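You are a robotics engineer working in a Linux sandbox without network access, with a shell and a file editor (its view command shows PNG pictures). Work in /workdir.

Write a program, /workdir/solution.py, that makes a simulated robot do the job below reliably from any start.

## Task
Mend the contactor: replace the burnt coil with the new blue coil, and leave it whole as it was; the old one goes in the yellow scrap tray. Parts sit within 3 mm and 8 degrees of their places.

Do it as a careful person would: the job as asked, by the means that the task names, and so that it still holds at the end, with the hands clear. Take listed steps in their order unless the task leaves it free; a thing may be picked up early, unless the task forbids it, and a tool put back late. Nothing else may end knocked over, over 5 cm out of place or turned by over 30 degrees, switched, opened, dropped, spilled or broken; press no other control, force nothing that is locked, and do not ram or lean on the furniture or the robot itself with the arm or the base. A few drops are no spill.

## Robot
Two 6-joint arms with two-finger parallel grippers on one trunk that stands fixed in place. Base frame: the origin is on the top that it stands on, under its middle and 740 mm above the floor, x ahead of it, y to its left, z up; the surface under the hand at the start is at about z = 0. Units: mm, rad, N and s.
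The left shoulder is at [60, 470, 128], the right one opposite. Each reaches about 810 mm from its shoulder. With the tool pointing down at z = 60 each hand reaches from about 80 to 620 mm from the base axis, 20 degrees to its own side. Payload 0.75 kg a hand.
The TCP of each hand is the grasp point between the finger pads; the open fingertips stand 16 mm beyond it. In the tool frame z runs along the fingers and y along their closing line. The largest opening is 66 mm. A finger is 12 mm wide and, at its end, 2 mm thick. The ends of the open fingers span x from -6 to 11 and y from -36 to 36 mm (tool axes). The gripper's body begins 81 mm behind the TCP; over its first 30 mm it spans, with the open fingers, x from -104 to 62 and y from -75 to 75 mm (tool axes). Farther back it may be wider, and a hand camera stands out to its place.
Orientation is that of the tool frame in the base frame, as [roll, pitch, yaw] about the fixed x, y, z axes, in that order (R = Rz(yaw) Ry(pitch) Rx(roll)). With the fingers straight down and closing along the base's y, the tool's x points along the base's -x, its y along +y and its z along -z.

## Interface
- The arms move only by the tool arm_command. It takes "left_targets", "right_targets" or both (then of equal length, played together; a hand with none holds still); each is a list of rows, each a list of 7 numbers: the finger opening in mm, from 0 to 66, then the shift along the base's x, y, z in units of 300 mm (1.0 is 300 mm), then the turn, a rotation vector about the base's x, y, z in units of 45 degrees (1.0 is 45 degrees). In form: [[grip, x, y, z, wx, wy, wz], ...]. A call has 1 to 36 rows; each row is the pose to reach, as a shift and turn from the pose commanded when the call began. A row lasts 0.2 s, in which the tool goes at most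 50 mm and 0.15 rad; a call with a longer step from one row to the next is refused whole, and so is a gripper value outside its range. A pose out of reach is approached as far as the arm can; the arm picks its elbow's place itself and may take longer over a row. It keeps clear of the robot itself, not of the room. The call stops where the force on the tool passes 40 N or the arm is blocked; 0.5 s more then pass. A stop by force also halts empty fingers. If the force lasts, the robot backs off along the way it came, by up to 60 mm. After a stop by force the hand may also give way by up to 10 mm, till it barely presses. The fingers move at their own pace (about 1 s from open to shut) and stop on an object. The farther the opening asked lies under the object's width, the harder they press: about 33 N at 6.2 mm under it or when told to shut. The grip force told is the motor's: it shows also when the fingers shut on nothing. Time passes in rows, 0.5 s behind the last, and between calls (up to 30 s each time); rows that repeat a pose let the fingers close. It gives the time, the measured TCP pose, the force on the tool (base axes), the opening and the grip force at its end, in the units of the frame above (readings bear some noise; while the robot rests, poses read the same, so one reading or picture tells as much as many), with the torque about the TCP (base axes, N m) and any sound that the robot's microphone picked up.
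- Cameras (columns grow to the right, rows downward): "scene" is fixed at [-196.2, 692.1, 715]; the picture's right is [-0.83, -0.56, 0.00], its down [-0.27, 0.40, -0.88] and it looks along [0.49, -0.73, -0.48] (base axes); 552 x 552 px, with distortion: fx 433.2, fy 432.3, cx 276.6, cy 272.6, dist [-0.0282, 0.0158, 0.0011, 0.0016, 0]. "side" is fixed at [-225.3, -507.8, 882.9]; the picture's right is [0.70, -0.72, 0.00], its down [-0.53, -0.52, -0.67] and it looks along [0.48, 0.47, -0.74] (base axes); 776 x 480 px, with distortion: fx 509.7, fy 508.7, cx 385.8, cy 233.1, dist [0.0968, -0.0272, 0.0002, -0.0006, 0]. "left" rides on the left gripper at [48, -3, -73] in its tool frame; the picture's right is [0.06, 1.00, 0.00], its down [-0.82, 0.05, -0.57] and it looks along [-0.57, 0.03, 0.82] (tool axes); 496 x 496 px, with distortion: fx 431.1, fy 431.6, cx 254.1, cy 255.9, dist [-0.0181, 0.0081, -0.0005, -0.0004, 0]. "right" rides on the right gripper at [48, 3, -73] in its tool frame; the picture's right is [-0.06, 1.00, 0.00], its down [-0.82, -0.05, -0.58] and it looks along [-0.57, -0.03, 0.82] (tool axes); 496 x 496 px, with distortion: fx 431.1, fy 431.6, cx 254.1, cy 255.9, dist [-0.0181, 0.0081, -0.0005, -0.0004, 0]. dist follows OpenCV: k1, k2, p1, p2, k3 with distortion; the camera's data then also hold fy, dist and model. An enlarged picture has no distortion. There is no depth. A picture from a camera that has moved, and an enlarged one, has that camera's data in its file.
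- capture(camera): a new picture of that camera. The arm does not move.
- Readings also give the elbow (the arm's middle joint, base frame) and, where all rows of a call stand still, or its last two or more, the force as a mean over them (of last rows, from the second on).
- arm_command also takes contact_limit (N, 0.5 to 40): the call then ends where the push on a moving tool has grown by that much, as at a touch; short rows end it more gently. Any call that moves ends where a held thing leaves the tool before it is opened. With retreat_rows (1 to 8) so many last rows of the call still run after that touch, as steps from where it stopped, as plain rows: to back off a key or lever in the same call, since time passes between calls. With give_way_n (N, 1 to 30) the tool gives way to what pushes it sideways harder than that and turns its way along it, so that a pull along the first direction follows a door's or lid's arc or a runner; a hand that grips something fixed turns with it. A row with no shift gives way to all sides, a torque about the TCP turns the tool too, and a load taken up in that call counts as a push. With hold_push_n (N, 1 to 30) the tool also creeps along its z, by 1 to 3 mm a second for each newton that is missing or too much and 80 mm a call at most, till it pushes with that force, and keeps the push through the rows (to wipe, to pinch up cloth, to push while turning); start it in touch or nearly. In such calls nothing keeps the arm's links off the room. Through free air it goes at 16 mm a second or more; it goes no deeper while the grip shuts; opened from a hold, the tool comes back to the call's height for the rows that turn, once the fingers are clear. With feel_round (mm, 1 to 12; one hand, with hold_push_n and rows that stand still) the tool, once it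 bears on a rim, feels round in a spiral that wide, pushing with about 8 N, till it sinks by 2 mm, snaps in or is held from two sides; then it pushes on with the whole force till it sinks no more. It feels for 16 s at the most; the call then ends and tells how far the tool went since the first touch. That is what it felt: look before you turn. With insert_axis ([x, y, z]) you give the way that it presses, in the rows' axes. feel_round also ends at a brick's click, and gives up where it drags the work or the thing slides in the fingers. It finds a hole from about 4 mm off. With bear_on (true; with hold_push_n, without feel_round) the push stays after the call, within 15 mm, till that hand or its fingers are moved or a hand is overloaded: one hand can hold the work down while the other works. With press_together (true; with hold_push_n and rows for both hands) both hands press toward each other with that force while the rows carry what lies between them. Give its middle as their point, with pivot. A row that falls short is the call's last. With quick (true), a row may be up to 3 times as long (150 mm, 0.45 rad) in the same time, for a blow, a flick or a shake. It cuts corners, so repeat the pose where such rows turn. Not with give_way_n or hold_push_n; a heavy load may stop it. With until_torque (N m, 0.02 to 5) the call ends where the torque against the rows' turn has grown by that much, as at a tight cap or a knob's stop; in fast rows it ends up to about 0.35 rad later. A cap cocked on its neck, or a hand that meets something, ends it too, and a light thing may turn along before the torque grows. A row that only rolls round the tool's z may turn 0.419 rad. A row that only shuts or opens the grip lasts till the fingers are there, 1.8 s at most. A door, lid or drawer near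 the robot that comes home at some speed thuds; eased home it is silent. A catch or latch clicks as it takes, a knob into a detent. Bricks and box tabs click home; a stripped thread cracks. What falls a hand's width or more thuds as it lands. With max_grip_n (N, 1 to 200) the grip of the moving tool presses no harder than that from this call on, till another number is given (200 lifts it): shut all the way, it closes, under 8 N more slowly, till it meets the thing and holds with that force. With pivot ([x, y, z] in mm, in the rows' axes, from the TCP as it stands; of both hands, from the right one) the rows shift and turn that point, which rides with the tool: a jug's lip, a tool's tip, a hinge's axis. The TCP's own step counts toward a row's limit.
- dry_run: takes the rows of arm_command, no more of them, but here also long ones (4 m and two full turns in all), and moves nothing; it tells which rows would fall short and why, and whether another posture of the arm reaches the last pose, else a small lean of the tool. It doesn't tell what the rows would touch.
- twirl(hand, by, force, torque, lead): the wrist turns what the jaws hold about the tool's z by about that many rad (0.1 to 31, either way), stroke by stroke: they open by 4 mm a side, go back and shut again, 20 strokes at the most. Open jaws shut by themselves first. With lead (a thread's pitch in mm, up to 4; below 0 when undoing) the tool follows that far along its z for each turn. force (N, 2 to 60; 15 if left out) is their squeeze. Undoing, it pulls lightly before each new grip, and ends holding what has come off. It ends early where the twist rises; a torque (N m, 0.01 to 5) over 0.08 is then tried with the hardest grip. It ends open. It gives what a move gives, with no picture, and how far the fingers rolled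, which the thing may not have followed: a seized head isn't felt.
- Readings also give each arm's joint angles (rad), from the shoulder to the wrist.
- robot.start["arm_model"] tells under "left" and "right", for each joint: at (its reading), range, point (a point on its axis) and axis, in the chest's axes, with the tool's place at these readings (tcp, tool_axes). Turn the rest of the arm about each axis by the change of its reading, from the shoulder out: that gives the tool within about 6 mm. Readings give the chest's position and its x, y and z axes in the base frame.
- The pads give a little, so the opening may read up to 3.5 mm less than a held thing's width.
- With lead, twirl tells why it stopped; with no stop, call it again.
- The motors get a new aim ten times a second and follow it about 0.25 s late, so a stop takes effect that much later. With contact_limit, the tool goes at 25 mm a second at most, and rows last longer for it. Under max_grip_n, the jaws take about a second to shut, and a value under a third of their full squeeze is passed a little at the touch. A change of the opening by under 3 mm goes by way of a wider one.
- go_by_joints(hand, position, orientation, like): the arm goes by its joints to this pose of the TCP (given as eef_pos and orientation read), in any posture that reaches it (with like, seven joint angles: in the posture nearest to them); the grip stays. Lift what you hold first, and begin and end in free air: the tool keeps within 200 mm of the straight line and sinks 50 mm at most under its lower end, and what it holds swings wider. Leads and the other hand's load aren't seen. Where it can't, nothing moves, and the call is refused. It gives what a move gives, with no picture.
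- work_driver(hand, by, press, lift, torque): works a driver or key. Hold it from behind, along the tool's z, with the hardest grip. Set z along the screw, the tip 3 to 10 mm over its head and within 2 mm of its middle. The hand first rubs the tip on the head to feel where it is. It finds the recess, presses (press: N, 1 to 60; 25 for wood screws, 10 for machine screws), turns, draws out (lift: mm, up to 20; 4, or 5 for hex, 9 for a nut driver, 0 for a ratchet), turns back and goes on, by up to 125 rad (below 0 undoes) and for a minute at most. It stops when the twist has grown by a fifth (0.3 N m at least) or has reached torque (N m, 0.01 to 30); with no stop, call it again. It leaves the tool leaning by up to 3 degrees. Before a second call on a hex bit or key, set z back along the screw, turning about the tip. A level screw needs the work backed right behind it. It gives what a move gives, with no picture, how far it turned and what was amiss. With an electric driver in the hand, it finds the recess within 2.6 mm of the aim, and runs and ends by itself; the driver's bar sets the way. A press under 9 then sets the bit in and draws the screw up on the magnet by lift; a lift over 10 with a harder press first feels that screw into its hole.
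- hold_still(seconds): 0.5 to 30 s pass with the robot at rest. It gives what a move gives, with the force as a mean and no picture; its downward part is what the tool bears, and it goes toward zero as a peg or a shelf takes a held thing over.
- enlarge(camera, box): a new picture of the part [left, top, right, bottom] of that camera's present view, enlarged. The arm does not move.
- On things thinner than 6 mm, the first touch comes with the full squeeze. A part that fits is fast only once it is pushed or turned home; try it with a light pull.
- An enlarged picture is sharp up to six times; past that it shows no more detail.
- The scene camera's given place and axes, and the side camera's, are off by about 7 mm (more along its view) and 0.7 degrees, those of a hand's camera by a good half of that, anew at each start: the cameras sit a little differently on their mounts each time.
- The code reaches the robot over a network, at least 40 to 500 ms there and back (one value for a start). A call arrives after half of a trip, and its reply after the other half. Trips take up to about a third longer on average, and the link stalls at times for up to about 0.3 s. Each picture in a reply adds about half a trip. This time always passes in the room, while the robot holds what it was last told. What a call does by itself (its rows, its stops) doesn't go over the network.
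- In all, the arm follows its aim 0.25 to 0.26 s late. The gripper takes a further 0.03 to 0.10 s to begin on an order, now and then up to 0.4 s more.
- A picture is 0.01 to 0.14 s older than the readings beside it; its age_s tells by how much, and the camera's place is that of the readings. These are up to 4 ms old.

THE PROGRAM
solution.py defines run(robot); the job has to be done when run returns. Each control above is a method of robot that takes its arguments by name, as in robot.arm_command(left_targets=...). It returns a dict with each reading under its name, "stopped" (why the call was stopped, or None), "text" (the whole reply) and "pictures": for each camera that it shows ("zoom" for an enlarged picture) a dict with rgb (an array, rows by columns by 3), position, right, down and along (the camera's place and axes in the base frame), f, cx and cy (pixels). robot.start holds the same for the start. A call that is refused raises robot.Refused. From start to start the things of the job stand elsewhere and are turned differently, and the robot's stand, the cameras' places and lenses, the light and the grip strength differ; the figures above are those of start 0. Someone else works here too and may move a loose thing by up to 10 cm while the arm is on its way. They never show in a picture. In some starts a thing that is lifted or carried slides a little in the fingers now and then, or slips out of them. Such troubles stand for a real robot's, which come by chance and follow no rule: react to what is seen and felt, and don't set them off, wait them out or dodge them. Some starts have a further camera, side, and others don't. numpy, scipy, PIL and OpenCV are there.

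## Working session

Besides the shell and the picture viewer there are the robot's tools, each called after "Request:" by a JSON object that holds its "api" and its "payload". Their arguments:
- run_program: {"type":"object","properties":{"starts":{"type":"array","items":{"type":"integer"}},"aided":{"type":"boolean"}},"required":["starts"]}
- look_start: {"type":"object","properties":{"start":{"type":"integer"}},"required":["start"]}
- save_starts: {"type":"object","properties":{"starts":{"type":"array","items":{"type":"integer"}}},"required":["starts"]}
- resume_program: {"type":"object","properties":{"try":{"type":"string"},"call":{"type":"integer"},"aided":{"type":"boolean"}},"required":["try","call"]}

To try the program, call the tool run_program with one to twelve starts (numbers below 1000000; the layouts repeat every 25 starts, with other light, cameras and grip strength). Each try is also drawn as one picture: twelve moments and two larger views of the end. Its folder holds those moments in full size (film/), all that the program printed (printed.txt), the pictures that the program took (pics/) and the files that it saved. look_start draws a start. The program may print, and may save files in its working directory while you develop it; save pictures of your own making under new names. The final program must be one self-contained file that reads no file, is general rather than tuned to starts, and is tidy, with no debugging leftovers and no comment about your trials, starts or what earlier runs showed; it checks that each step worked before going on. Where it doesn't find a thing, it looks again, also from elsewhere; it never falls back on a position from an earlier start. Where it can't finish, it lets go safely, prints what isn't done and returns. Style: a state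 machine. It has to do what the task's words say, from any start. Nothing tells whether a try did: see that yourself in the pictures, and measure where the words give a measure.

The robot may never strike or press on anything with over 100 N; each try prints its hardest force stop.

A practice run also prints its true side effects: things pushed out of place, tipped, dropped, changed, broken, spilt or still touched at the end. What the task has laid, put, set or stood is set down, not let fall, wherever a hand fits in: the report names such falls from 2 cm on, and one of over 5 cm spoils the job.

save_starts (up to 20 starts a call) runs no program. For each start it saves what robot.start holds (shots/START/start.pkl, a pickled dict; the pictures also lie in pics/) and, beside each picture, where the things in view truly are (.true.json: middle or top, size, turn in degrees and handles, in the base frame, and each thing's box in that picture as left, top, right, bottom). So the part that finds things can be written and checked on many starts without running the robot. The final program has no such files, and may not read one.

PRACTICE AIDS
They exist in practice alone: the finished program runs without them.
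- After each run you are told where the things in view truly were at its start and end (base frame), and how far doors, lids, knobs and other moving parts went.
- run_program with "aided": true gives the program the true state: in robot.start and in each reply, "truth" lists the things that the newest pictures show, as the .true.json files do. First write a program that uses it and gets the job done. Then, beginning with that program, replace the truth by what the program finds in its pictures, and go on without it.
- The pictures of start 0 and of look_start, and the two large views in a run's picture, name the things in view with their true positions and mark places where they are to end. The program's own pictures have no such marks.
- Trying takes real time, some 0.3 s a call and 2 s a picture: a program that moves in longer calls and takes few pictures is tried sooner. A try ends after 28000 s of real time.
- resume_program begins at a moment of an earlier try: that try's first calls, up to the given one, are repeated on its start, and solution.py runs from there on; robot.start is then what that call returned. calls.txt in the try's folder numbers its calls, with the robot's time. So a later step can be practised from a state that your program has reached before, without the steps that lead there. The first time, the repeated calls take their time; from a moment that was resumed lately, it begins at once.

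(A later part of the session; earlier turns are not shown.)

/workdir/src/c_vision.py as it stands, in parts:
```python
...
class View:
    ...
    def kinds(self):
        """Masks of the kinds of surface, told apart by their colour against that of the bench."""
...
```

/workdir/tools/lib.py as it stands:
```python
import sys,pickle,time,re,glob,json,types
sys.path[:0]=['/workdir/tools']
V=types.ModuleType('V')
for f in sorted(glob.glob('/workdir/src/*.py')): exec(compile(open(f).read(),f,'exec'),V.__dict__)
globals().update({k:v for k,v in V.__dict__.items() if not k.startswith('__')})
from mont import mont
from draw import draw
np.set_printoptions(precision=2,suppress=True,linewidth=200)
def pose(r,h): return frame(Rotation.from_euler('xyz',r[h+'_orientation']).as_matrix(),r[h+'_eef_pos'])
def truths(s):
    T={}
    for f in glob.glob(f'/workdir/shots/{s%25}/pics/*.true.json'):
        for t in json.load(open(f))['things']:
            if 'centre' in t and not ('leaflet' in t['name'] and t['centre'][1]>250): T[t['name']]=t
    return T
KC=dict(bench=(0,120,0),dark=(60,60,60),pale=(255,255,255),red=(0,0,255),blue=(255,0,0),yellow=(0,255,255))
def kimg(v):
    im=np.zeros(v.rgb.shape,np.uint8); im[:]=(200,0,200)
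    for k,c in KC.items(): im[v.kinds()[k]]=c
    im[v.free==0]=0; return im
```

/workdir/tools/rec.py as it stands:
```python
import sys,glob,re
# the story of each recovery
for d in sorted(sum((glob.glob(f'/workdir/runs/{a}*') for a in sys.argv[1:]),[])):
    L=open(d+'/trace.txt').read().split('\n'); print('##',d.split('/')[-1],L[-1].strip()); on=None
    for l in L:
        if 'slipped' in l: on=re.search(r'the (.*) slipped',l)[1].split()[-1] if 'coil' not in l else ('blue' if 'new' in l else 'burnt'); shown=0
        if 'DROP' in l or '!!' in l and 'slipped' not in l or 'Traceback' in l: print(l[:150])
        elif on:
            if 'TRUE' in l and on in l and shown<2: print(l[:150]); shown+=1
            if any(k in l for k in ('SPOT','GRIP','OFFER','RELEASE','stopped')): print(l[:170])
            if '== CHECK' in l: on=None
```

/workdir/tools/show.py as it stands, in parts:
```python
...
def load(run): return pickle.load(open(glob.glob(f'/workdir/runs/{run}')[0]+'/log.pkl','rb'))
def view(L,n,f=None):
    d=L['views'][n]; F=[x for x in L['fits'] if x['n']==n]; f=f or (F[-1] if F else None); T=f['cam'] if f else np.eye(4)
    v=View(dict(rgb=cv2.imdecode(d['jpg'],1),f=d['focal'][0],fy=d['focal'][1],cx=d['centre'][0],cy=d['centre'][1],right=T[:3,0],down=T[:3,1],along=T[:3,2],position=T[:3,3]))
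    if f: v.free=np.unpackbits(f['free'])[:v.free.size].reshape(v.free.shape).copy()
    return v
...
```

Request:
{"api": "run_program", "payload": {"starts": [47,51,53,54], "aided": true}}

```text
start 47: the program ran to its end; ended at 732 s after 432 calls; force stops 0; side effects: none; picture: runs/024_start47/film.png
truly, at the start (base frame, mm): new blue coil middle [207.0, 131.0, 13.0], turned -137.0 degrees; white coil retainer middle [250.0, -70.0, 51.0], turned -90.0 degrees; grey arc cover middle [250.0, -70.0, 90.0], turned -90.0 degrees; burnt coil middle [250.0, -70.0, 33.0], turned -90.0 degrees; scrap tray top [223.0, -230.0, 4.0], turned -77.0 degrees; leaflet middle [446.0, -109.0, 133.0], turned -92.0 degrees; clear fuse cover middle [320.0, 210.0, 18.0], turned -90.0 degrees; yellow scrap tray middle [223.0, -230.0, 15.0], turned -77.0 degrees; green fuse middle [220.0, 225.0, 15.0], turned -90.0 degrees; clear fuse cover middle [320.0, 270.0, 18.0], turned -90.0 degrees; red fuse middle [220.0, 271.0, 15.0], turned -90.0 degrees; insulating tape middle [495.0, -400.0, 10.0], turned 90.0 degrees; green fuse middle [220.0, 317.0, 15.0], turned -90.0 degrees; clear fuse cover middle [320.0, 330.0, 18.0], turned -90.0 degrees; marker pen middle [595.0, -470.0, 9.0], turned 115.0 degrees
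truly, at the end (base frame, mm): new blue coil middle [250.0, -70.0, 33.0], turned 90.0 degrees; white coil retainer middle [250.0, -70.0, 51.0], turned -90.0 degrees; red armature middle [251.0, -69.0, 72.0], turned -90.0 degrees; grey arc cover middle [250.0, -70.0, 90.0], turned -90.0 degrees; burnt coil middle [222.0, -228.0, 17.0], turned -106.0 degrees; scrap tray top [223.0, -230.0, 4.0], turned -77.0 degrees; clear fuse cover middle [320.0, 330.0, 18.0], turned -90.0 degrees; green fuse middle [220.0, 317.0, 15.0], turned -90.0 degrees; clear fuse cover middle [320.0, 270.0, 18.0], turned -90.0 degrees; red fuse middle [220.0, 271.0, 15.0], turned -90.0 degrees; clear fuse cover middle [320.0, 210.0, 18.0], turned -90.0 degrees; insulating tape middle [495.0, -400.0, 10.0], turned 90.0 degrees; green fuse middle [220.0, 225.0, 15.0], turned -90.0 degrees; yellow scrap tray middle [223.0, -230.0, 15.0], turned -77.0 degrees; leaflet middle [554.0, 510.0, 133.0], turned -90.0 degrees; leaflet middle [446.0, -109.0, 133.0], turned -92.0 degrees
PARK: the arc cover slipped out of the fingers
FIT: the new coil slipped out of the fingers
FIT: the new coil slipped out of the fingers
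FIT: the retainer slipped out of the fingers
The contactor is mended and the burnt coil lies in the scrap tray.

start 51: the program ran to its end; ended at 1679 s after 547 calls; force stops 0; side effects: none; picture: runs/024_start51/film.png
truly, at the start (base frame, mm): new blue coil middle [109.0, 4.0, 13.0], turned -176.0 degrees; white coil retainer middle [250.0, -70.0, 51.0], turned -90.0 degrees; red armature middle [250.0, -70.0, 72.0], turned -90.0 degrees; grey arc cover middle [250.0, -70.0, 90.0], turned -90.0 degrees; burnt coil middle [250.0, -70.0, 33.0], turned -90.0 degrees; scrap tray top [200.0, -255.0, 4.0], turned -92.0 degrees; leaflet middle [516.0, -31.0, 133.0], turned -82.0 degrees; clear fuse cover middle [320.0, 210.0, 18.0], turned -90.0 degrees; green fuse middle [220.0, 225.0, 15.0], turned -90.0 degrees; clear fuse cover middle [320.0, 270.0, 18.0], turned -90.0 degrees; red fuse middle [220.0, 271.0, 15.0], turned -90.0 degrees; yellow scrap tray middle [200.0, -255.0, 15.0], turned -92.0 degrees; green fuse middle [220.0, 317.0, 15.0], turned -90.0 degrees; clear fuse cover middle [320.0, 330.0, 18.0], turned -90.0 degrees; insulating tape middle [495.0, -400.0, 10.0], turned 90.0 degrees
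truly, at the end (base frame, mm): new blue coil middle [250.0, -70.0, 33.0], turned -90.0 degrees; white coil retainer middle [250.0, -69.0, 51.0], turned -90.0 degrees; red armature middle [250.0, -70.0, 72.0], turned 90.0 degrees; grey arc cover middle [426.0, -61.0, 12.0], turned -80.0 degrees; burnt coil middle [200.0, -256.0, 17.0], turned -122.0 degrees; scrap tray top [200.0, -255.0, 4.0], turned -92.0 degrees; clear fuse cover middle [320.0, 330.0, 18.0], turned -90.0 degrees; clear fuse cover middle [320.0, 270.0, 18.0], turned -90.0 degrees; green fuse middle [220.0, 317.0, 15.0], turned -90.0 degrees; red fuse middle [220.0, 271.0, 15.0], turned -90.0 degrees; clear fuse cover middle [320.0, 210.0, 18.0], turned -90.0 degrees; yellow scrap tray middle [200.0, -255.0, 15.0], turned -92.0 degrees; green fuse middle [220.0, 225.0, 15.0], turned -90.0 degrees; leaflet middle [554.0, 510.0, 133.0], turned -90.0 degrees; insulating tape middle [495.0, -400.0, 10.0], turned 90.0 degrees; marker pen middle [595.0, -470.0, 9.0], turned 115.0 degrees
PARK: the arc cover slipped out of the fingers
PARK: the armature slipped out of the fingers
SCRAP: the burnt coil slipped out of the fingers
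FIND: cannot get a close look at the burnt coil
GRASP: the burnt coil is no longer under the hand
LIFT: the burnt coil slipped out of the fingers
GRASP: the fingers did not get the arc cover
GRASP: the fingers did not get the arc cover
FIND: no hand can reach the arc cover
FIND: no hand can reach the arc cover
FIND: no hand can reach the arc cover
Not done: fit the arc cover

start 53: the program ran to its end; ended at 619 s after 357 calls; force stops 0; side effects: none; picture: runs/024_start53/film.png
truly, at the start (base frame, mm): new blue coil middle [120.0, -16.0, 13.0], turned 7.0 degrees; white coil retainer middle [250.0, -70.0, 51.0], turned -90.0 degrees; red armature middle [250.0, -70.0, 72.0], turned -90.0 degrees; grey arc cover middle [250.0, -70.0, 90.0], turned -90.0 degrees; burnt coil middle [250.0, -70.0, 33.0], turned -90.0 degrees; scrap tray top [163.0, -217.0, 4.0], turned -113.0 degrees; leaflet middle [515.0, -15.0, 133.0], turned -79.0 degrees; clear fuse cover middle [320.0, 210.0, 18.0], turned -90.0 degrees; green fuse middle [220.0, 225.0, 15.0], turned -90.0 degrees; clear fuse cover middle [320.0, 270.0, 18.0], turned -90.0 degrees; yellow scrap tray middle [163.0, -217.0, 15.0], turned -113.0 degrees; red fuse middle [220.0, 271.0, 15.0], turned -90.0 degrees; insulating tape middle [495.0, -400.0, 10.0], turned 90.0 degrees; green fuse middle [220.0, 317.0, 15.0], turned -90.0 degrees; clear fuse cover middle [320.0, 330.0, 18.0], turned -90.0 degrees
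truly, at the end (base frame, mm): new blue coil middle [249.0, -69.0, 33.0], turned -90.0 degrees; white coil retainer middle [249.0, -70.0, 51.0], turned -90.0 degrees; grey arc cover middle [250.0, -70.0, 90.0], turned -90.0 degrees; burnt coil middle [163.0, -217.0, 17.0], turned -83.0 degrees; scrap tray top [163.0, -217.0, 4.0], turned -113.0 degrees; clear fuse cover middle [320.0, 330.0, 18.0], turned -90.0 degrees; clear fuse cover middle [320.0, 270.0, 18.0], turned -90.0 degrees; green fuse middle [220.0, 317.0, 15.0], turned -90.0 degrees; red fuse middle [220.0, 271.0, 15.0], turned -90.0 degrees; clear fuse cover middle [320.0, 210.0, 18.0], turned -90.0 degrees; leaflet middle [554.0, 510.0, 133.0], turned -90.0 degrees; insulating tape middle [495.0, -400.0, 10.0], turned 90.0 degrees; green fuse middle [220.0, 225.0, 15.0], turned -90.0 degrees; yellow scrap tray middle [163.0, -217.0, 15.0], turned -113.0 degrees; marker pen middle [595.0, -470.0, 9.0], turned 115.0 degrees
PARK: the arc cover slipped out of the fingers
PARK: the armature slipped out of the fingers
PARK: the retainer slipped out of the fingers
LIFT: the new coil slipped out of the fingers
The contactor is mended and the burnt coil lies in the scrap tray.

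start 54: the program ran to its end; ended at 348 s after 128 calls; force stops 0; side effects: none; picture: runs/024_start54/film.png
truly, at the start (base frame, mm): new blue coil middle [125.0, 43.0, 13.0], turned -72.0 degrees; white coil retainer middle [250.0, -70.0, 51.0], turned -90.0 degrees; red armature middle [250.0, -70.0, 72.0], turned -90.0 degrees; grey arc cover middle [250.0, -70.0, 90.0], turned -90.0 degrees; burnt coil middle [250.0, -70.0, 33.0], turned -90.0 degrees; scrap tray top [318.0, -303.0, 4.0], turned -84.0 degrees; yellow scrap tray middle [318.0, -303.0, 15.0], turned -84.0 degrees; clear fuse cover middle [320.0, 330.0, 18.0], turned -90.0 degrees; leaflet middle [554.0, 510.0, 133.0], turned -90.0 degrees; insulating tape middle [495.0, -400.0, 10.0], turned 90.0 degrees; green fuse middle [220.0, 317.0, 15.0], turned -90.0 degrees; clear fuse cover middle [320.0, 270.0, 18.0], turned -90.0 degrees; red fuse middle [220.0, 271.0, 15.0], turned -90.0 degrees; clear fuse cover middle [320.0, 210.0, 18.0], turned -90.0 degrees; green fuse middle [220.0, 225.0, 15.0], turned -90.0 degrees; marker pen middle [595.0, -470.0, 9.0], turned 115.0 degrees
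truly, at the end (base frame, mm): new blue coil middle [125.0, 43.0, 13.0], turned -72.0 degrees; white coil retainer middle [250.0, -70.0, 51.0], turned -90.0 degrees; red armature middle [250.0, -70.0, 72.0], turned -90.0 degrees; grey arc cover middle [368.0, -70.0, 12.0], turned 90.0 degrees; burnt coil middle [250.0, -70.0, 33.0], turned -90.0 degrees; scrap tray top [318.0, -303.0, 4.0], turned -84.0 degrees; clear fuse cover middle [320.0, 330.0, 18.0], turned -90.0 degrees; yellow scrap tray middle [318.0, -303.0, 15.0], turned -84.0 degrees; green fuse middle [220.0, 317.0, 15.0], turned -90.0 degrees; clear fuse cover middle [320.0, 270.0, 18.0], turned -90.0 degrees; red fuse middle [220.0, 271.0, 15.0], turned -90.0 degrees; clear fuse cover middle [320.0, 210.0, 18.0], turned -90.0 degrees; insulating tape middle [495.0, -400.0, 10.0], turned 90.0 degrees; green fuse middle [220.0, 225.0, 15.0], turned -90.0 degrees; leaflet middle [554.0, 510.0, 133.0], turned -90.0 degrees; marker pen middle [595.0, -470.0, 9.0], turned 115.0 degrees
PARK: the arc cover slipped out of the fingers
OFFER: it found no way there; nothing moved
OFFER: it found no way there; nothing moved
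OFFER: it found no way there; nothing moved
OFFER: it found no way there; nothing moved
Not done: park the arc cover, park the armature, park the retainer, scrap the burnt coil, fit the new coil, fit the retainer, fit the armature, fit the arc cover
```

```bash
cd /workdir && python tools/rec.py 024
```

```text
## 024_start47 732.4 cpu 195 pictures 128
  87.3 DROP nasty arc cover (188.4 -81.6 142.1 y-85.6 t38.4)
  98.9       TRUE grey arc cover [129.0, -16.0, 12.0] -46.0 180
  98.9   SPOT v19 arc cover (128.7 -17.9 10.5 y-46.4 t179.3) 19s
  98.9   GRIP left across [ 0. -1.  0.] along [0. 0. 1.] at [2.9 0.  2. ] gape [66.   3.5] spare 28
 129.6   SPOT v20 arc cover (129.4 -16.0 13.0 y-46.6 t178.8) 21s
 162.1       TRUE grey arc cover [129.0, -15.0, 29.0] -46.0 179
 162.1 == OFFER arc cover
 193.5 == RELEASE arc cover
 340.1 DROP nasty new coil (185.6 26.4 152.5 y-94.4 t39.8)
 352.2       TRUE new blue coil [81.0, -9.0, 13.0] -145.0 0
 352.2   SPOT v55 new coil (81.2 -11.3 12.6 y-145.1 t0.3) 10s
 352.2   GRIP right across [ 0. -1.  0.] along [ 0.4  0.  -0.9] at [-9.9  0.  27.7] gape [66. 11.] spare 6
 369.3   SPOT v56 new coil (80.5 -11.0 13.5 y-144.9 t1.9) 8s
 390.1       TRUE new blue coil [82.0, -8.0, 21.0] -146.0 9
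 406.3   GRIP right across [ 0. -1.  0.] along [ 0.  0. -1.] at [-3.   0.  28.5] gape [66. 11.] spare 24
 422.8 DROP nasty new coil (210.3 -62.2 144.3 y-96.2 t46.5)
 435.1       TRUE new blue coil [84.0, 32.0, 13.0] -124.0 0
 435.1   SPOT v65 new coil no 3s
 440.3   SPOT v66 new coil no 4s
 446.9   SPOT v68 new coil no 0s
 449.5   SPOT v70 new coil (85.2 29.0 13.4 y-124.5 t1.7) 5s
 449.5   GRIP right across [0. 1. 0.] along [ 0.  0. -1.] at [ 2.5  0.  28.6] gape [66. 11.] spare -1
 459.2   SPOT v71 new coil (84.4 29.7 12.9 y-124.2 t0.9) 8s
 479.0       TRUE new blue coil [83.0, 31.0, 28.0] -124.0 1
 516.0 DROP retainer (252.9 -71.6 115.6 y-89.8 t1.0)
 523.0       TRUE white coil retainer [274.0, 122.0, 5.0] -5.0 180
 523.0   SPOT v85 retainer no 9s
 534.0   SPOT v86 retainer no 12s
 548.8   SPOT v88 retainer (274.7 116.0 7.6 y-5.1 t1.5) 9s
 548.8   GRIP left across [0. 1. 0.] along [ 0.  0. -1.] at [ 2.7  0.  18.8] gape [66.   7.3] spare 15
 567.8   SPOT v89 retainer (274.9 121.2 5.0 y-5.4 t3.4) 9s
 590.0       TRUE white coil retainer [275.0, 123.0, 25.0] -5.0 179
 607.2   GRIP right across [ 0. -1.  0.] along [ 0.  0. -1.] at [-3.   0.  18.7] gape [66.   4.7] spare 41
## 024_start51 1678.6 cpu 1067 pictures 177
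  40.5 DROP nasty arc cover (327.3 -65.3 145.0 y-94.3 t45.8)
  52.1       TRUE grey arc cover [356.0, -47.0, 12.0] -90.0 0
  52.1   SPOT v13 arc cover (356.8 -47.5 11.2 y-89.5 t0.3) 15s
  52.1   GRIP right across [ 0. -1.  0.] along [ 0.  0. -1.] at [-3.  0. 22.] gape [66.   4.1] spare 20
  68.8   SPOT v14 arc cover (356.8 -47.6 11.5 y-89.4 t0.3) 17s
  97.2       TRUE grey arc cover [355.0, -49.0, 29.0] -90.0 1
 127.6 DROP nasty armature (275.2 -87.0 157.7 y-91.0 t49.7)
 139.0       TRUE red armature [325.0, -35.0, 13.0] 106.0 177
 139.0   SPOT v24 armature (327.8 -33.0 8.2 y-73.7 t175.0) 14s
 139.0   GRIP left across [ 0. -1.  0.] along [0. 0. 1.] at [-21.4   0.    3. ] gape [44.  -0.6] spare 21
 176.7   SPOT v25 armature (323.6 -34.7 10.9 y-73.7 t176.7) 15s
 217.0       TRUE red armature [315.0, -35.0, 23.0] 105.0 176
 217.0 == OFFER armature
 248.5 == RELEASE armature
 330.8 DROP nasty burnt coil (269.7 -61.0 137.2 y-85.3 t43.4)
 342.4       TRUE burnt coil [340.0, -66.0, 25.0] 54.0 90
 342.4   SPOT v49 burnt coil no 12s
 355.8   SPOT v50 burnt coil no 12s
 372.0   SPOT v52 burnt coil no 13s
 386.9   SPOT v53 burnt coil no 12s
 401.9   SPOT v55 burnt coil (341.2 -65.4 22.1 y9.5 t89.4) 12s
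 416.9   GRIP right across [ 0. -1.  0.] along [ 1.  0. -0.] at [-23.5   0.   10.2] gape [66.   5.9] spare 60
 422.9   SPOT v57 burnt coil no 14s
 438.6   SPOT v58 burnt coil (340.2 -66.6 22.3 y-124.6 t89.8) 15s
 438.6   GRIP right across [ 0. -1.  0.] along [ 1.  0. -0.] at [-23.5   0.   10.1] gape [56.   2.9] spare 29
 463.0   SPOT v59 burnt coil no 15s
 479.9   SPOT v60 burnt coil (341.9 -66.6 23.7 y-117.1 t90.0) 18s
 479.9   GRIP right across [ 0. -1.  0.] along [ 1.  0. -0.] at [-19.5   0.   10. ] gape [66.   3.1] spare 58
 507.2   SPOT v61 burnt coil no 20s
 530.0   SPOT v62 burnt coil (340.9 -65.8 22.4 y30.6 t89.9) 18s
 530.0   GRIP right across [ 0. -1.  0.] along [ 1.  0. -0.] at [-19.5   0.   10. ] gape [66.   2.1] spare 58
 554.2   SPOT v63 burnt coil no 22s
 577.2   SPOT v64 burnt coil (340.8 -65.7 22.3 y127.7 t89.9) 17s
 577.2 !! Setback('cannot get a close look at the burnt coil')
 598.8   SPOT v65 burnt coil (338.6 -65.6 20.3 y-134.9 t89.0) 17s
 618.5   GRIP right across [0. 0. 1.] along [ 1.  -0.1  0. ] at [-23.7  -1.1  13. ] gape [66.   3.2] spare 45
 627.3   SPOT v67 burnt coil no 18s
 647.6   SPOT v68 burnt coil (344.0 -63.5 30.2 y-126.1 t89.9) 19s
 647.6   GRIP right across [0. 0. 1.] along [-0. -1.  0.] at [-2.2 15.6 13. ] gape [66.   5.6] spare 37
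 669.0   SPOT v69 burnt coil no 18s
 688.4   SPOT v70 burnt coil no 15s
 705.3   SPOT v71 burnt coil no 12s
 719.4   SPOT v73 burnt coil no 11s
 732.9   SPOT v75 burnt coil no 11s
 746.2   SPOT v76 burnt coil no 1s
 749.1   SPOT v77 burnt coil no 12s
 763.1   SPOT v78 burnt coil no 16s
 780.9   SPOT v79 burnt coil (384.9 -68.9 30.3 y-83.3 t57.5) 11s
 780.9   GRIP right across [1. 0. 0.] along [ 0.   0.8 -0.5] at [  0.  -14.7  18.8] gape [66.   3.5] spare 17
 800.1   SPOT v80 burnt coil no 16s
 817.3   SPOT v81 burnt coil no 13s
 833.9   SPOT v82 burnt coil no 12s
 849.8   SPOT v84 burnt coil no 12s
 864.1   SPOT v85 burnt coil no 15s
 880.7   SPOT v87 burnt coil no 13s
 895.7   SPOT v88 burnt coil no 16s
 913.3   SPOT v89 burnt coil no 14s
 929.6   SPOT v90 burnt coil (341.9 -66.0 25.1 y-142.1 t89.9) 13s
 929.6   GRIP right across [0. 1. 0.] along [-1.  0. -0.] at [19.5  0.  10. ] gape [66.   4.4] spare 59
 946.5   SPOT v91 burnt coil (340.4 -66.7 22.9 y60.6 t89.7) 14s
 965.6 !! Setback('the burnt coil is no longer under the hand')
 971.0   SPOT v93 burnt coil no 18s
 992.0   SPOT v94 burnt coil no 13s
1009.4   SPOT v96 burnt coil no 14s
1025.3   SPOT v97 burnt coil no 13s
1041.0   SPOT v99 burnt coil no 15s
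1057.6   SPOT v100 burnt coil (341.5 -64.8 21.7 y-127.8 t90.0) 14s
1074.9   GRIP right across [ 0.  0. -1.] along [-1.  0.  0.] at [23.5 -3.1 13. ] gape [66.   5.1] spare 41
1083.5   SPOT v102 burnt coil no 18s
1103.3   SPOT v103 burnt coil no 18s
1122.8   SPOT v104 burnt coil no 12s
1137.0   SPOT v106 burnt coil no 15s
1154.5   SPOT v107 burnt coil no 1s
1158.2   SPOT v109 burnt coil no 14s
1174.4   SPOT v110 burnt coil no 14s
1190.8   SPOT v111 burnt coil (341.9 -65.7 24.8 y-59.8 t89.8) 17s
1190.8   GRIP right across [0. 1. 0.] along [-1.  0. -0.] at [19.5  0.  10.1] gape [66.   4.3] spare 36
1213.7   SPOT v112 burnt coil (341.9 -66.2 24.2 y3.0 t89.9) 23s
1248.2       TRUE burnt coil [339.0, -67.0, 42.0] 59.0 90
1248.2 == OFFER burnt coil
1277.7 == RELEASE burnt coil
1311.1   GRIP right across [ 0. -1.  0.] along [ 0.  0. -1.] at [-3.   0.  28.5] gape [66. 11.] spare 43
1321.8 DROP burnt coil (142.2 -91.0 21.8 y-90.6 t0.4)
1329.4       TRUE burnt coil [140.0, -91.0, 13.0] -91.0 0
1329.4   SPOT v125 burnt coil (142.0 -91.1 11.8 y-90.6 t0.5) 16s
1348.9   GRIP right across [ 0. -1.  0.] along [ 0.  0. -1.] at [-3.   0.  28.5] gape [66.  10.8] spare 43
1351.4   SPOT v127 burnt coil (142.0 -91.3 12.3 y-90.5 t0.4) 17s
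1378.6       TRUE burnt coil [140.0, -91.0, 35.0] -91.0 0
1527.7 !! Setback('the fingers did not get the arc cover')
1563.7 !! Setback('the fingers did not get the arc cover')
1570.3 !! Setback('no hand can reach the arc cover')
1605.8 !! Setback('no hand can reach the arc cover')
1640.5 !! Setback('no hand can reach the arc cover')
## 024_start53 619.4 cpu 197 pictures 108
  40.6 DROP nasty arc cover (260.1 -65.5 139.2 y-96.6 t42.8)
  51.7       TRUE grey arc cover [247.0, -47.0, 92.0] -95.0 4
  51.7   SPOT v13 arc cover (247.2 -48.6 90.7 y-95.4 t4.2) 16s
  51.7   GRIP right across [ 0. -1.  0.] along [-0.1  0.  -1. ] at [-2.3  0.  22.2] gape [66.   6.3] spare 80
  69.4   SPOT v14 arc cover (247.5 -49.7 91.8 y-95.3 t4.3) 20s
  99.5       TRUE grey arc cover [247.0, -47.0, 99.0] -95.0 5
 131.8 DROP nasty armature (269.3 -80.5 129.3 y-83.5 t41.5)
 144.0       TRUE red armature [250.0, -71.0, 72.0] -90.0 0
 144.0   SPOT v24 armature (250.1 -78.1 77.3 y-90.5 t2.0) 19s
 144.0   GRIP right across [ 0. -1.  0.] along [-0.  0. -1.] at [-2.6  0.  22.1] gape [66.  16.2] spare 109
 164.8   SPOT v25 armature (250.2 -74.5 73.7 y-90.5 t0.7) 23s
 199.4       TRUE red armature [249.0, -71.0, 88.0] -90.0 1
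 231.7 DROP nasty retainer (262.6 39.2 120.8 y-85.6 t44.5)
 243.8       TRUE white coil retainer [225.0, 84.0, 5.0] -46.0 180
 243.8   SPOT v35 retainer (226.5 80.5 5.0 y-45.8 t2.1) 14s
 243.8   GRIP right across [ 0. -1.  0.] along [ 0.  0. -1.] at [-3.4  0.  18.6] gape [66.   4.3] spare 2
 261.4   SPOT v36 retainer (227.6 82.9 5.8 y-46.6 t1.5) 9s
 283.1       TRUE white coil retainer [226.0, 84.0, 27.0] -46.0 180
 348.2 DROP nasty new coil (117.6 -26.1 103.2 y5.9 t30.5)
 362.8   SPOT v53 new coil (93.9 87.4 9.6 y75.8 t178.5) 11s
 362.8   GRIP right across [ 0. -1.  0.] along [-0.  0.  1.] at [ 3.3  0.  -2.4] gape [66.  10.7] spare 12
 376.9   SPOT v54 new coil (94.2 85.9 13.1 y75.7 t179.3) 11s
 400.7 == OFFER new coil
 439.8 == RELEASE new coil
 471.2   GRIP right across [ 0. -1.  0.] along [ 0.  0. -1.] at [-3.   0.  28.5] gape [66. 11.] spare 19
## 024_start54 348.4 cpu 157 pictures 31
  39.4 DROP nasty arc cover (244.8 -67.5 154.7 y-88.2 t53.1)
  51.9       TRUE grey arc cover [32.0, -104.0, 12.0] -137.0 180
  51.9   SPOT v13 arc cover no 11s
  64.8   SPOT v14 arc cover no 14s
  86.9   SPOT v16 arc cover no 0s
  89.7   SPOT v17 arc cover no 17s
 109.7   SPOT v19 arc cover no 20s
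 135.3   SPOT v20 arc cover no 17s
 154.3   SPOT v21 arc cover no 13s
 171.2   SPOT v22 arc cover (38.4 -103.4 11.0 y-135.7 t178.2) 18s
 171.2   GRIP right across [ 0. -1.  0.] along [-0.2  0.   1. ] at [5.5 0.  2. ] gape [66.   6.3] spare 1
 198.4   SPOT v23 arc cover (41.1 -103.9 9.8 y-136.3 t179.3) 25s
 236.1       TRUE grey arc cover [33.0, -105.0, 34.0] -137.0 179
 236.1 == OFFER arc cover
 253.3 !! Refused('it found no way there; nothing moved')
 258.4 == OFFER arc cover
 272.8 !! Refused('it found no way there; nothing moved')
 278.1 == OFFER arc cover
 292.6 !! Refused('it found no way there; nothing moved')
 297.9 == OFFER arc cover
 312.3 !! Refused('it found no way there; nothing moved')
```

```bash
cd /workdir && awk '$1>=1490 && $1<=1570' runs/024_start51/trace.txt | grep -v housing | cut -c1-150 | tail -42; grep -n "TRUE grey" runs/024_start51/trace.txt | tail -8; cd tools; python show.py 4 0.9 024_start51 49:burnt 57:burnt 59:burnt 61:burnt 67:burnt 79:burnt 92:burnt 172:cover
```

```text
1494.7   GRIP right across [ 0. -1.  0.] along [ 0.  0. -1.] at [-3.  0. 22.] gape [66.   6.3] spare 21
1496.7  r #502 cmd n5 g66 (359.9 -96.2 112.9 y-90.1 t0.5) o66.0 F [-3.2 -4.  -1. ]   
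1496.7    v167 cover 0.35/326 (366.0 -73.7 -0.3 y-81.7 t0.1) d 8.4 8.3 m5
1496.7    v167 cover 0.86/378 (401.7 -68.4 -0.6 y98.3 t0.1) d 2.0 1.7 m1
1496.7   SPOT v167 arc cover (401.7 -68.4 12.0 y-81.7 t0.0) 1s
1496.7   GRIP right across [0.1 1.  0.2] along [-0.4  0.2 -0.9] at [-23.8   0.   44.5] gape [66.   2.3] spare -7
1516.5  r #504 cmd n20 g66 (377.2 -58.3 102.4 y146.2 t17.6) o66.0 F [ 5.9  5.1 -0.5]   
1519.2  r #505 cmd n10 g66 (384.1 -46.4 121.9 y98.2 t26.7) o66.0 F [3.2 4.5 0.5]   
1520.0  r #506 cmd n1 g66 (382.9 -44.9 119.6 y98.6 t26.9) o66.0 F [-0.9 -0.6  1.6]   
1520.0    v168 cover 0.97/335 (400.9 -67.2 -0.8 y-81.7 t0.2) d 1.6 0.2 m1
1520.0 == GRASP arc cover
1521.7  r #508 cmd n3 g66 (391.4 -64.7 87.9 y98.3 t26.9) o66.0 F [1.4 0.  1.8]   
1521.7    v169 cover 0.98/302 (401.2 -67.6 -0.4 y-81.6 t0.1) d 0.5 0.2 m0
1524.9  r #510 cmd n10 g66 (396.2 -44.7 42.7 y98.2 t26.5) o66.0 F [-2.4 -3.7  0.6] cont=20  
1525.6  r #511 cmd n1 g66 (397.8 -42.6 44.0 y98.3 t26.8) o66.0 F [-3.8 -4.4 -0.2]   
1525.6    v170 cover 0.93/290 (401.1 -67.5 0.1 y-81.5 t0.2) d 0.2 0.2 m0
1527.7  r #513 cmd n2 g0 (397.5 -42.3 43.4 y98.9 t26.6) o0.1 F [-1.5 -1.7  0.7]   
1527.7 !! Setback('the fingers did not get the arc cover')
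1527.7 == RECOVER arc cover
1528.7  l #514 cmd n2 g66 (309.2 399.4 233.1 y-179.6 t0.8) o66.0 F [ 1.4 -0.1  1.7]   
1530.5  r #515 cmd n2 g66 (402.2 -42.3 46.2 y98.4 t27.0) o65.8 F [ 0.1 -2.1  2.5]   
1531.9  r #516 cmd n4 g66 (393.5 -56.3 69.3 y98.3 t26.4) o65.8 F [ 4.2  3.7 -2. ]   
1531.9 == AIM arc cover
1531.9 == FIND arc cover
1531.9   GRIP right across [ 0.1 -1.  -0.2] along [ 0.4  0.2 -0.9] at [23.8  0.  44.5] gape [66.   2.3] spare -7
1551.5  r #517 cmd n20 g66 (367.0 -90.6 105.6 y-138.2 t25.8) o65.8 F [1.4 2.1 1.2]   
1554.1  r #518 cmd n10 g66 (389.6 -94.5 106.9 y-80.5 t25.1) o65.8 F [4.2 7.  0.2]   
1554.9  r #519 cmd n1 g66 (391.4 -95.7 117.0 y-81.3 t26.5) o65.8 F [-2.3 -4.8  0. ]   
1554.9       TRUE grey arc cover [397.0, -66.0, 12.0] -77.0 0
1554.9    v171 cover 0.96/341 (399.3 -66.6 -0.4 y-76.6 t0.0) d 2.1 4.9 m1
1554.9 == GRASP arc cover
1557.5  r #521 cmd n3 g66 (391.0 -72.7 88.6 y-76.7 t26.6) o65.8 F [-4.4 -5.4  0. ]   
1557.5    v172 cover 0.90/340 (398.9 -66.1 0.1 y-76.5 t0.2) d 0.8 0.2 m0
1560.8  r #523 cmd n10 g66 (404.7 -90.5 47.7 y-76.6 t26.7) o65.8 F [0.5 0.4 1.6] cont=20  
1561.6  r #524 cmd n1 g66 (405.2 -89.5 43.6 y-76.4 t26.7) o65.8 F [-3.1 -4.  -0.1]   
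1561.6    v173 cover 0.89/293 (398.7 -66.5 0.0 y-76.5 t0.2) d 0.5 0.2 m0
1563.7  r #526 cmd n2 g0 (404.4 -88.7 43.7 y-76.6 t26.5) o0.0 F [-2.  -4.9  0.1]   
1563.7 !! Setback('the fingers did not get the arc cover')
1563.7 == RECOVER arc cover
1564.6  l #527 cmd n2 g66 (308.1 399.2 224.7 y179.9 t1.6) o66.0 F [-1.3  0.3 -0.9]   
1567.3  r #528 cmd n2 g66 (404.7 -88.2 43.4 y-76.6 t26.4) o65.5 F [2.1 1.6 0.5]   
1568.7  r #529 cmd n4 g66 (396.9 -77.9 69.7 y-76.6 t26.9) o65.5 F [-1.4 -2.2 -0.8]   
59:  52.1       TRUE grey arc cover [356.0, -47.0, 12.0] -90.0 0
109:  97.2       TRUE grey arc cover [355.0, -49.0, 29.0] -90.0 1
116: 103.3       TRUE grey arc cover [357.0, -69.0, 55.0] -90.0 1
126: 114.4       TRUE grey arc cover [358.0, -68.0, 12.0] -90.0 0
159: 139.0       TRUE grey arc cover [398.0, -69.0, 12.0] -82.0 0
342: 342.4       TRUE grey arc cover [400.0, -68.0, 12.0] -82.0 0
1501:1554.9       TRUE grey arc cover [397.0, -66.0, 12.0] -77.0 0
1518:1570.3       TRUE grey arc cover [426.0, -61.0, 12.0] -80.0 0
```

View /workdir/view/a.png

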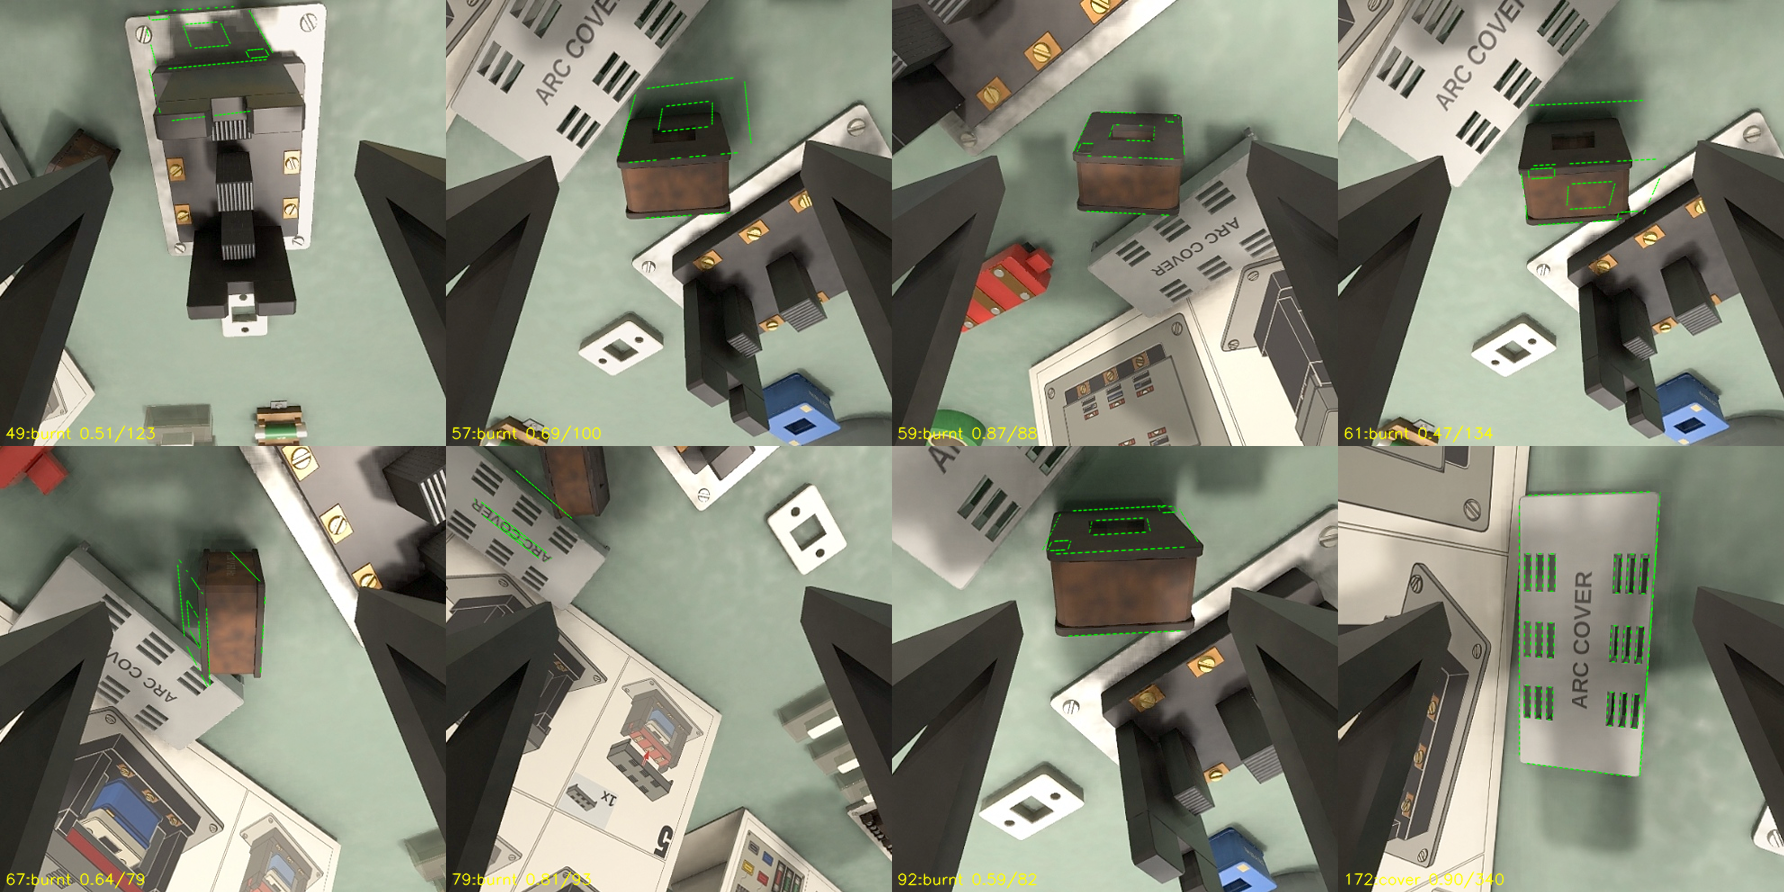

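```bash
cd /workdir && awk '$1>=230 && $1<=275' runs/024_start54/trace.txt | grep -v housing | cut -c1-170; grep -h "swing" runs/02[34]*/trace.txt | cut -c1-110; cat tools/kin2.py; cd tools; python - <<'E'
from show import *
L=load('024_start51')
for n,p in ((92,(310,150)),(92,(250,85)),(57,(255,210)),(67,(260,190)),(67,(255,135))):
    v=view(L,n); v.kinds(); c=cv2.GaussianBlur(v.colour,(0,0),3)
    print(n,c[p[1],p[0]]-np.median(c[v.kinds()['bench']],0),c[p[1],p[0]])
s=pickle.load(open('/workdir/shots/0/start.pkl','rb')); print(s['arm_model']['right']['range'])
E
```

```text
 231.6  r #69 cmd n9 g66 (38.7 -106.0 21.9 y43.7 t13.2) o66.1 F [ 0.  -0.1  1.8] cont=20  
 232.4  r #70 cmd n1 g66 (38.4 -107.1 19.5 y43.7 t12.6) o66.1 F [0.  0.3 2.3]   
 232.4    v25 cover 0.85/295 (42.5 -103.6 21.9 y-136.3 t179.4) d 1.1 0.7 m0
 234.5  r #72 cmd n2 g0 (38.1 -107.6 18.4 y43.8 t12.5) o53.3 F [-0.2 -1.3  1.7]   
 234.5 == LIFT arc cover
 236.1  r #73 cmd n5 g0 (37.9 -108.4 40.1 y43.7 t12.1) o53.3 F [ 0.  -0.4 -4.1]   
 236.1       TRUE grey arc cover [33.0, -105.0, 34.0] -137.0 179
 236.1    v26 cover 0.87/270 (41.9 -104.5 43.5 y-136.5 t178.9) d 0.3 1.2 m0
 236.1 == OFFER arc cover
 238.8  r #75 cmd n3 g0 (38.1 -110.2 66.8 y43.8 t12.1) o53.3 F [-0.8  0.3 -3.1]   
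 243.5  r #76 cmd n20 g0 (171.1 -221.3 208.4 y-88.5 t4.2) o53.3 F [ 0.7  0.7 -3.7]   
 245.5  r #77 cmd n7 g0 (201.2 -257.9 241.9 y-122.8 t1.0) o53.3 F [ 0.5  1.3 -3. ]   
 249.4  r #78 swing (214.1 -26.3 214.8 y-146.9 t91.5) [1.1 0.1 0.  2.3 2.5 1.  0.4] 
 250.2  r #79 cmd n1 g0 (199.9 -24.2 214.9 y-87.7 t92.4) o53.3 F [0.2 1.2 0.9]   
 250.2       TRUE grey arc cover [190.0, -16.0, 219.0] -93.0 100
 250.2    v27 cover 0.97/102 (199.8 -26.6 220.9 y-89.5 t99.7) d 0.1 0.6 m0
 253.3  l #81 cmd n10 g66 (199.0 262.0 241.0 y122.8 t0.7) o66.1 F [-1.7  3.2 -2.5]   
 253.3  l #82 swing (199.0 262.0 241.0 y122.8 t0.7) [ 1.  -0.4  0.   1.9  0.   1.6 -0. ] 
 253.3 !! Refused('it found no way there; nothing moved')
 253.3 == RECOVER arc cover
 254.4  l #83 cmd n2 g66 (199.1 261.9 241.3 y122.8 t0.7) o66.1 F [-1.2  2.5 -2.3]   
 255.8  l #84 cmd n4 g66 (201.2 259.1 272.3 y122.6 t0.8) o66.1 F [-1.3  1.8 -3.1]   
 258.4  l #85 cmd n10 g66 (308.5 400.8 233.6 y179.6 t0.7) o66.1 F [ 0.2 -0.2  1.3]   
 258.4 == OFFER arc cover
 260.4  r #86 cmd n4 g0 (199.5 -93.0 212.0 y-90.8 t92.6) o53.3 F [ 1.7  3.  -2.2]   
 264.0  r #87 swing (197.8 -246.7 235.8 y-119.6 t3.3) [ 1.  -0.3  0.   1.9  0.   1.6 -0. ] 
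 265.0  r #88 cmd n2 g0 (201.7 -259.9 239.4 y-122.1 t0.4) o53.3 F [ 0.1  0.  -3.5]   
 268.9  r #89 swing (214.3 -25.8 214.4 y-151.5 t91.2) [1.1 0.1 0.  2.3 2.5 1.  0.4] 
 269.8  r #90 cmd n1 g0 (201.8 -23.3 214.2 y-103.6 t93.0) o53.3 F [0.3 1.2 1.5]   
 269.8       TRUE grey arc cover [192.0, -15.0, 219.0] -88.0 99
 269.8    v28 cover 0.89/101 (201.6 -25.4 220.4 y-83.7 t99.0) d 0.4 0.2 m0
 272.8  l #92 cmd n10 g66 (199.6 259.7 237.4 y123.1 t0.8) o66.1 F [-1.   2.3 -2.8]   
 272.8  l #93 swing (199.6 259.7 237.4 y123.1 t0.8) [ 1.  -0.3  0.   1.9  0.   1.6 -0. ] 
 272.8 !! Refused('it found no way there; nothing moved')
 272.8 == RECOVER arc cover
 273.9  l #94 cmd n2 g66 (199.7 259.5 237.6 y123.1 t0.7) o66.1 F [-0.8  3.1 -3. ]   
 103.2  l #55 swing (202.8 3.4 215.2 y27.2 t90.8) [1.1 0.1 0.  2.3 2.5 0.9 0.4] 
 110.4  r #59 swing (195.6 -169.2 219.9 y82.5 t84.9) [ 0.6 -0.4  0.   2.6  1.9  1.1  0.8] 
 129.6  l #72 swing (200.1 253.5 232.0 y123.3 t0.9) [ 1.  -0.3  0.   1.9  0.   1.6 -0. ] 
 137.8  r #75 swing (203.5 -261.5 232.7 y-123.5 t2.2) [ 1.  -0.3  0.   1.9  0.   1.6 -0. ] 
 402.0  l #266 swing (122.5 -43.9 255.9 y-129.9 t66.9) [1.1 0.2 0.  1.7 1.3 0.9 1.5] stopped (left hand): the 
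 410.4  l #271 swing (201.6 262.5 234.0 y120.4 t3.3) [ 1.  -0.3  0.   1.9  0.   1.6 -0. ] 
 174.9  l #81 swing (181.5 -21.9 205.9 y-160.4 t88.2) [1.1 0.1 0.  2.2 2.5 0.9 0.4] 
 181.7  r #85 swing (193.5 -180.1 270.0 y96.9 t73.8) [ 0.6 -0.6  0.   2.4  1.5  0.9  1.4] 
 201.2  l #98 swing (209.2 257.8 230.1 y119.8 t3.9) [ 1.  -0.3  0.   1.9  0.   1.6 -0. ] 
 210.3  r #102 swing (204.1 -262.9 233.9 y-121.8 t3.0) [ 1.  -0.3  0.   1.9  0.   1.6 -0. ] 
 229.5  l #111 swing (206.9 6.0 255.0 y133.9 t95.4) [1.1 0.  0.  2.2 2.5 0.8 0.5] 
 236.1  r #115 swing (197.0 -171.8 232.9 y60.3 t84.2) [ 0.6 -0.5  0.   2.6  1.9  1.   0.9] 
 256.0  l #128 swing (195.8 271.8 233.5 y119.4 t4.6) [ 1.  -0.3  0.   1.9  0.   1.6 -0. ] 
 264.9  r #132 swing (200.4 -257.2 233.9 y-125.2 t0.7) [ 1.  -0.3  0.   1.9  0.   1.6 -0. ] 
1260.3  r #340 swing (202.2 81.8 210.6 y55.0 t86.0) [1.2 0.3 0.  1.9 2.5 0.7 0.5] 
1285.5  r #357 swing (199.3 -258.2 229.9 y-125.2 t1.3) [ 1.  -0.3  0.   1.9  0.   1.6 -0. ] 
 412.3  r #207 swing (206.0 -17.0 214.3 y-75.7 t90.6) [1.1 0.1 0.  2.3 2.5 0.9 0.4] 
 420.6  l #211 swing (182.0 178.5 244.7 y-84.5 t86.9) [ 0.6 -0.5  0.   2.7  1.9  1.   0.9] 
 447.5  r #227 swing (195.5 -258.6 230.0 y-122.6 t2.1) [ 1.  -0.3  0.   1.9  0.   1.6 -0. ] 
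 455.1  l #230 swing (199.8 266.1 241.5 y127.1 t1.1) [ 1.  -0.3  0.   1.9  0.   1.6 -0. ] 
 249.4  r #78 swing (214.1 -26.3 214.8 y-146.9 t91.5) [1.1 0.1 0.  2.3 2.5 1.  0.4] 
 253.3  l #82 swing (199.0 262.0 241.0 y122.8 t0.7) [ 1.  -0.4  0.   1.9  0.   1.6 -0. ] 
 264.0  r #87 swing (197.8 -246.7 235.8 y-119.6 t3.3) [ 1.  -0.3  0.   1.9  0.   1.6 -0. ] 
 268.9  r #89 swing (214.3 -25.8 214.4 y-151.5 t91.2) [1.1 0.1 0.  2.3 2.5 1.  0.4] 
 272.8  l #93 swing (199.6 259.7 237.4 y123.1 t0.8) [ 1.  -0.3  0.   1.9  0.   1.6 -0. ] 
 283.8  r #98 swing (198.1 -247.3 235.2 y-119.6 t3.3) [ 1.  -0.3  0.   1.9  0.   1.6 -0. ] 
 288.7  r #100 swing (214.8 -26.1 214.3 y-146.2 t91.5) [1.  0.1 0.  2.3 2.5 1.  0.4] 
 292.6  l #104 swing (199.3 261.8 237.1 y122.8 t0.6) [ 1.  -0.4  0.   1.9  0.   1.6 -0. ] 
 303.6  r #109 swing (197.9 -247.3 236.4 y-119.7 t3.4) [ 1.  -0.3  0.   1.9 -0.   1.6 -0. ] 
 308.5  r #111 swing (214.5 -26.6 214.3 y-153.4 t91.1) [1.  0.1 0.  2.3 2.5 1.  0.4] 
 312.3  l #115 swing (199.4 260.5 236.5 y122.8 t0.9) [ 1.  -0.3  0.   1.9  0.   1.6 -0. ] 
 323.0  r #120 swing (197.8 -247.0 236.0 y-119.8 t3.3) [ 1.  -0.3  0.   1.9 -0.   1.6 -0. ] 
import sys,pickle; sys.path[:0]=['/workdir/dev','/workdir/tools']
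from V import *
np.set_printoptions(precision=2,suppress=True,linewidth=200)
D=pickle.load(open('dev/kin.pkl','rb'))
am=D[14][0]['am']
def chain(am,q):
    T=np.eye(4); P=[];A=[]
    for j,qq in zip([dict(point=p,axis=a,at=t) for p,a,t in zip(am['point'],am['axis'],am['at'])],q):
        p=apply(T,j['point']); a=T[:3,:3]@np.array(j['axis'],float); P.append(p+[0,0,128]);A.append(a)
        T=frame(turn(a*(qq-j['at'])),p)@frame(pos=-p)@T
    return np.array(P),np.array(A),apply(T,am['tcp'])+[0,0,128]
for s in D:
  for h in ('right','left'):
    S=[d for d in D[s] if d['h']==h and d['sup']>.75]
    J=[];y=[]
    for d in S:
        P,A,t=chain(d['am'],d['q']); k=[0,1,3,4,5,6]
        j=np.r_[np.cross(A,d['read'][:3,3]-P).T,A.T][:,k]; J.append(j); y.append(gap(d['read'],d['true']))
    Wt=np.r_[1,1,1,[200]*3]
    A_=np.vstack([j*Wt[:,None] for j in J]); b=np.concatenate([v*Wt for v in y])
    x=np.linalg.lstsq(A_,b,rcond=None)[0]; r=((b-A_@x).reshape(-1,6)/Wt)*np.r_[1,1,1,[1/DEG]*3]
    print(s,h,len(S),x/DEG,'mean',r.mean(0),'std',r.std(0),'raw',(np.array(y)*np.r_[1,1,1,[1/DEG]*3]).std(0))
print(t,d['read'][:3,3])
92 [-0.9   0.34 -0.04] [ 4.19  0.26 -0.18]
92 [-1.87  0.09 -0.  ] [ 3.22  0.   -0.15]
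57 [-0.85  0.38 -0.09] [ 4.17  0.3  -0.23]
67 [-0.58  0.43 -0.1 ] [ 4.46  0.34 -0.25]
67 [-1.32  0.28 -0.14] [ 3.72  0.19 -0.29]
[[-3.05433, 3.05433], [-1.81514, 1.22173], [0.0, 0.0], [0.03491, 3.10669], [-3.05433, 3.05433], [-1.8326, 2.19911], [-3.05433, 3.05433]]
```

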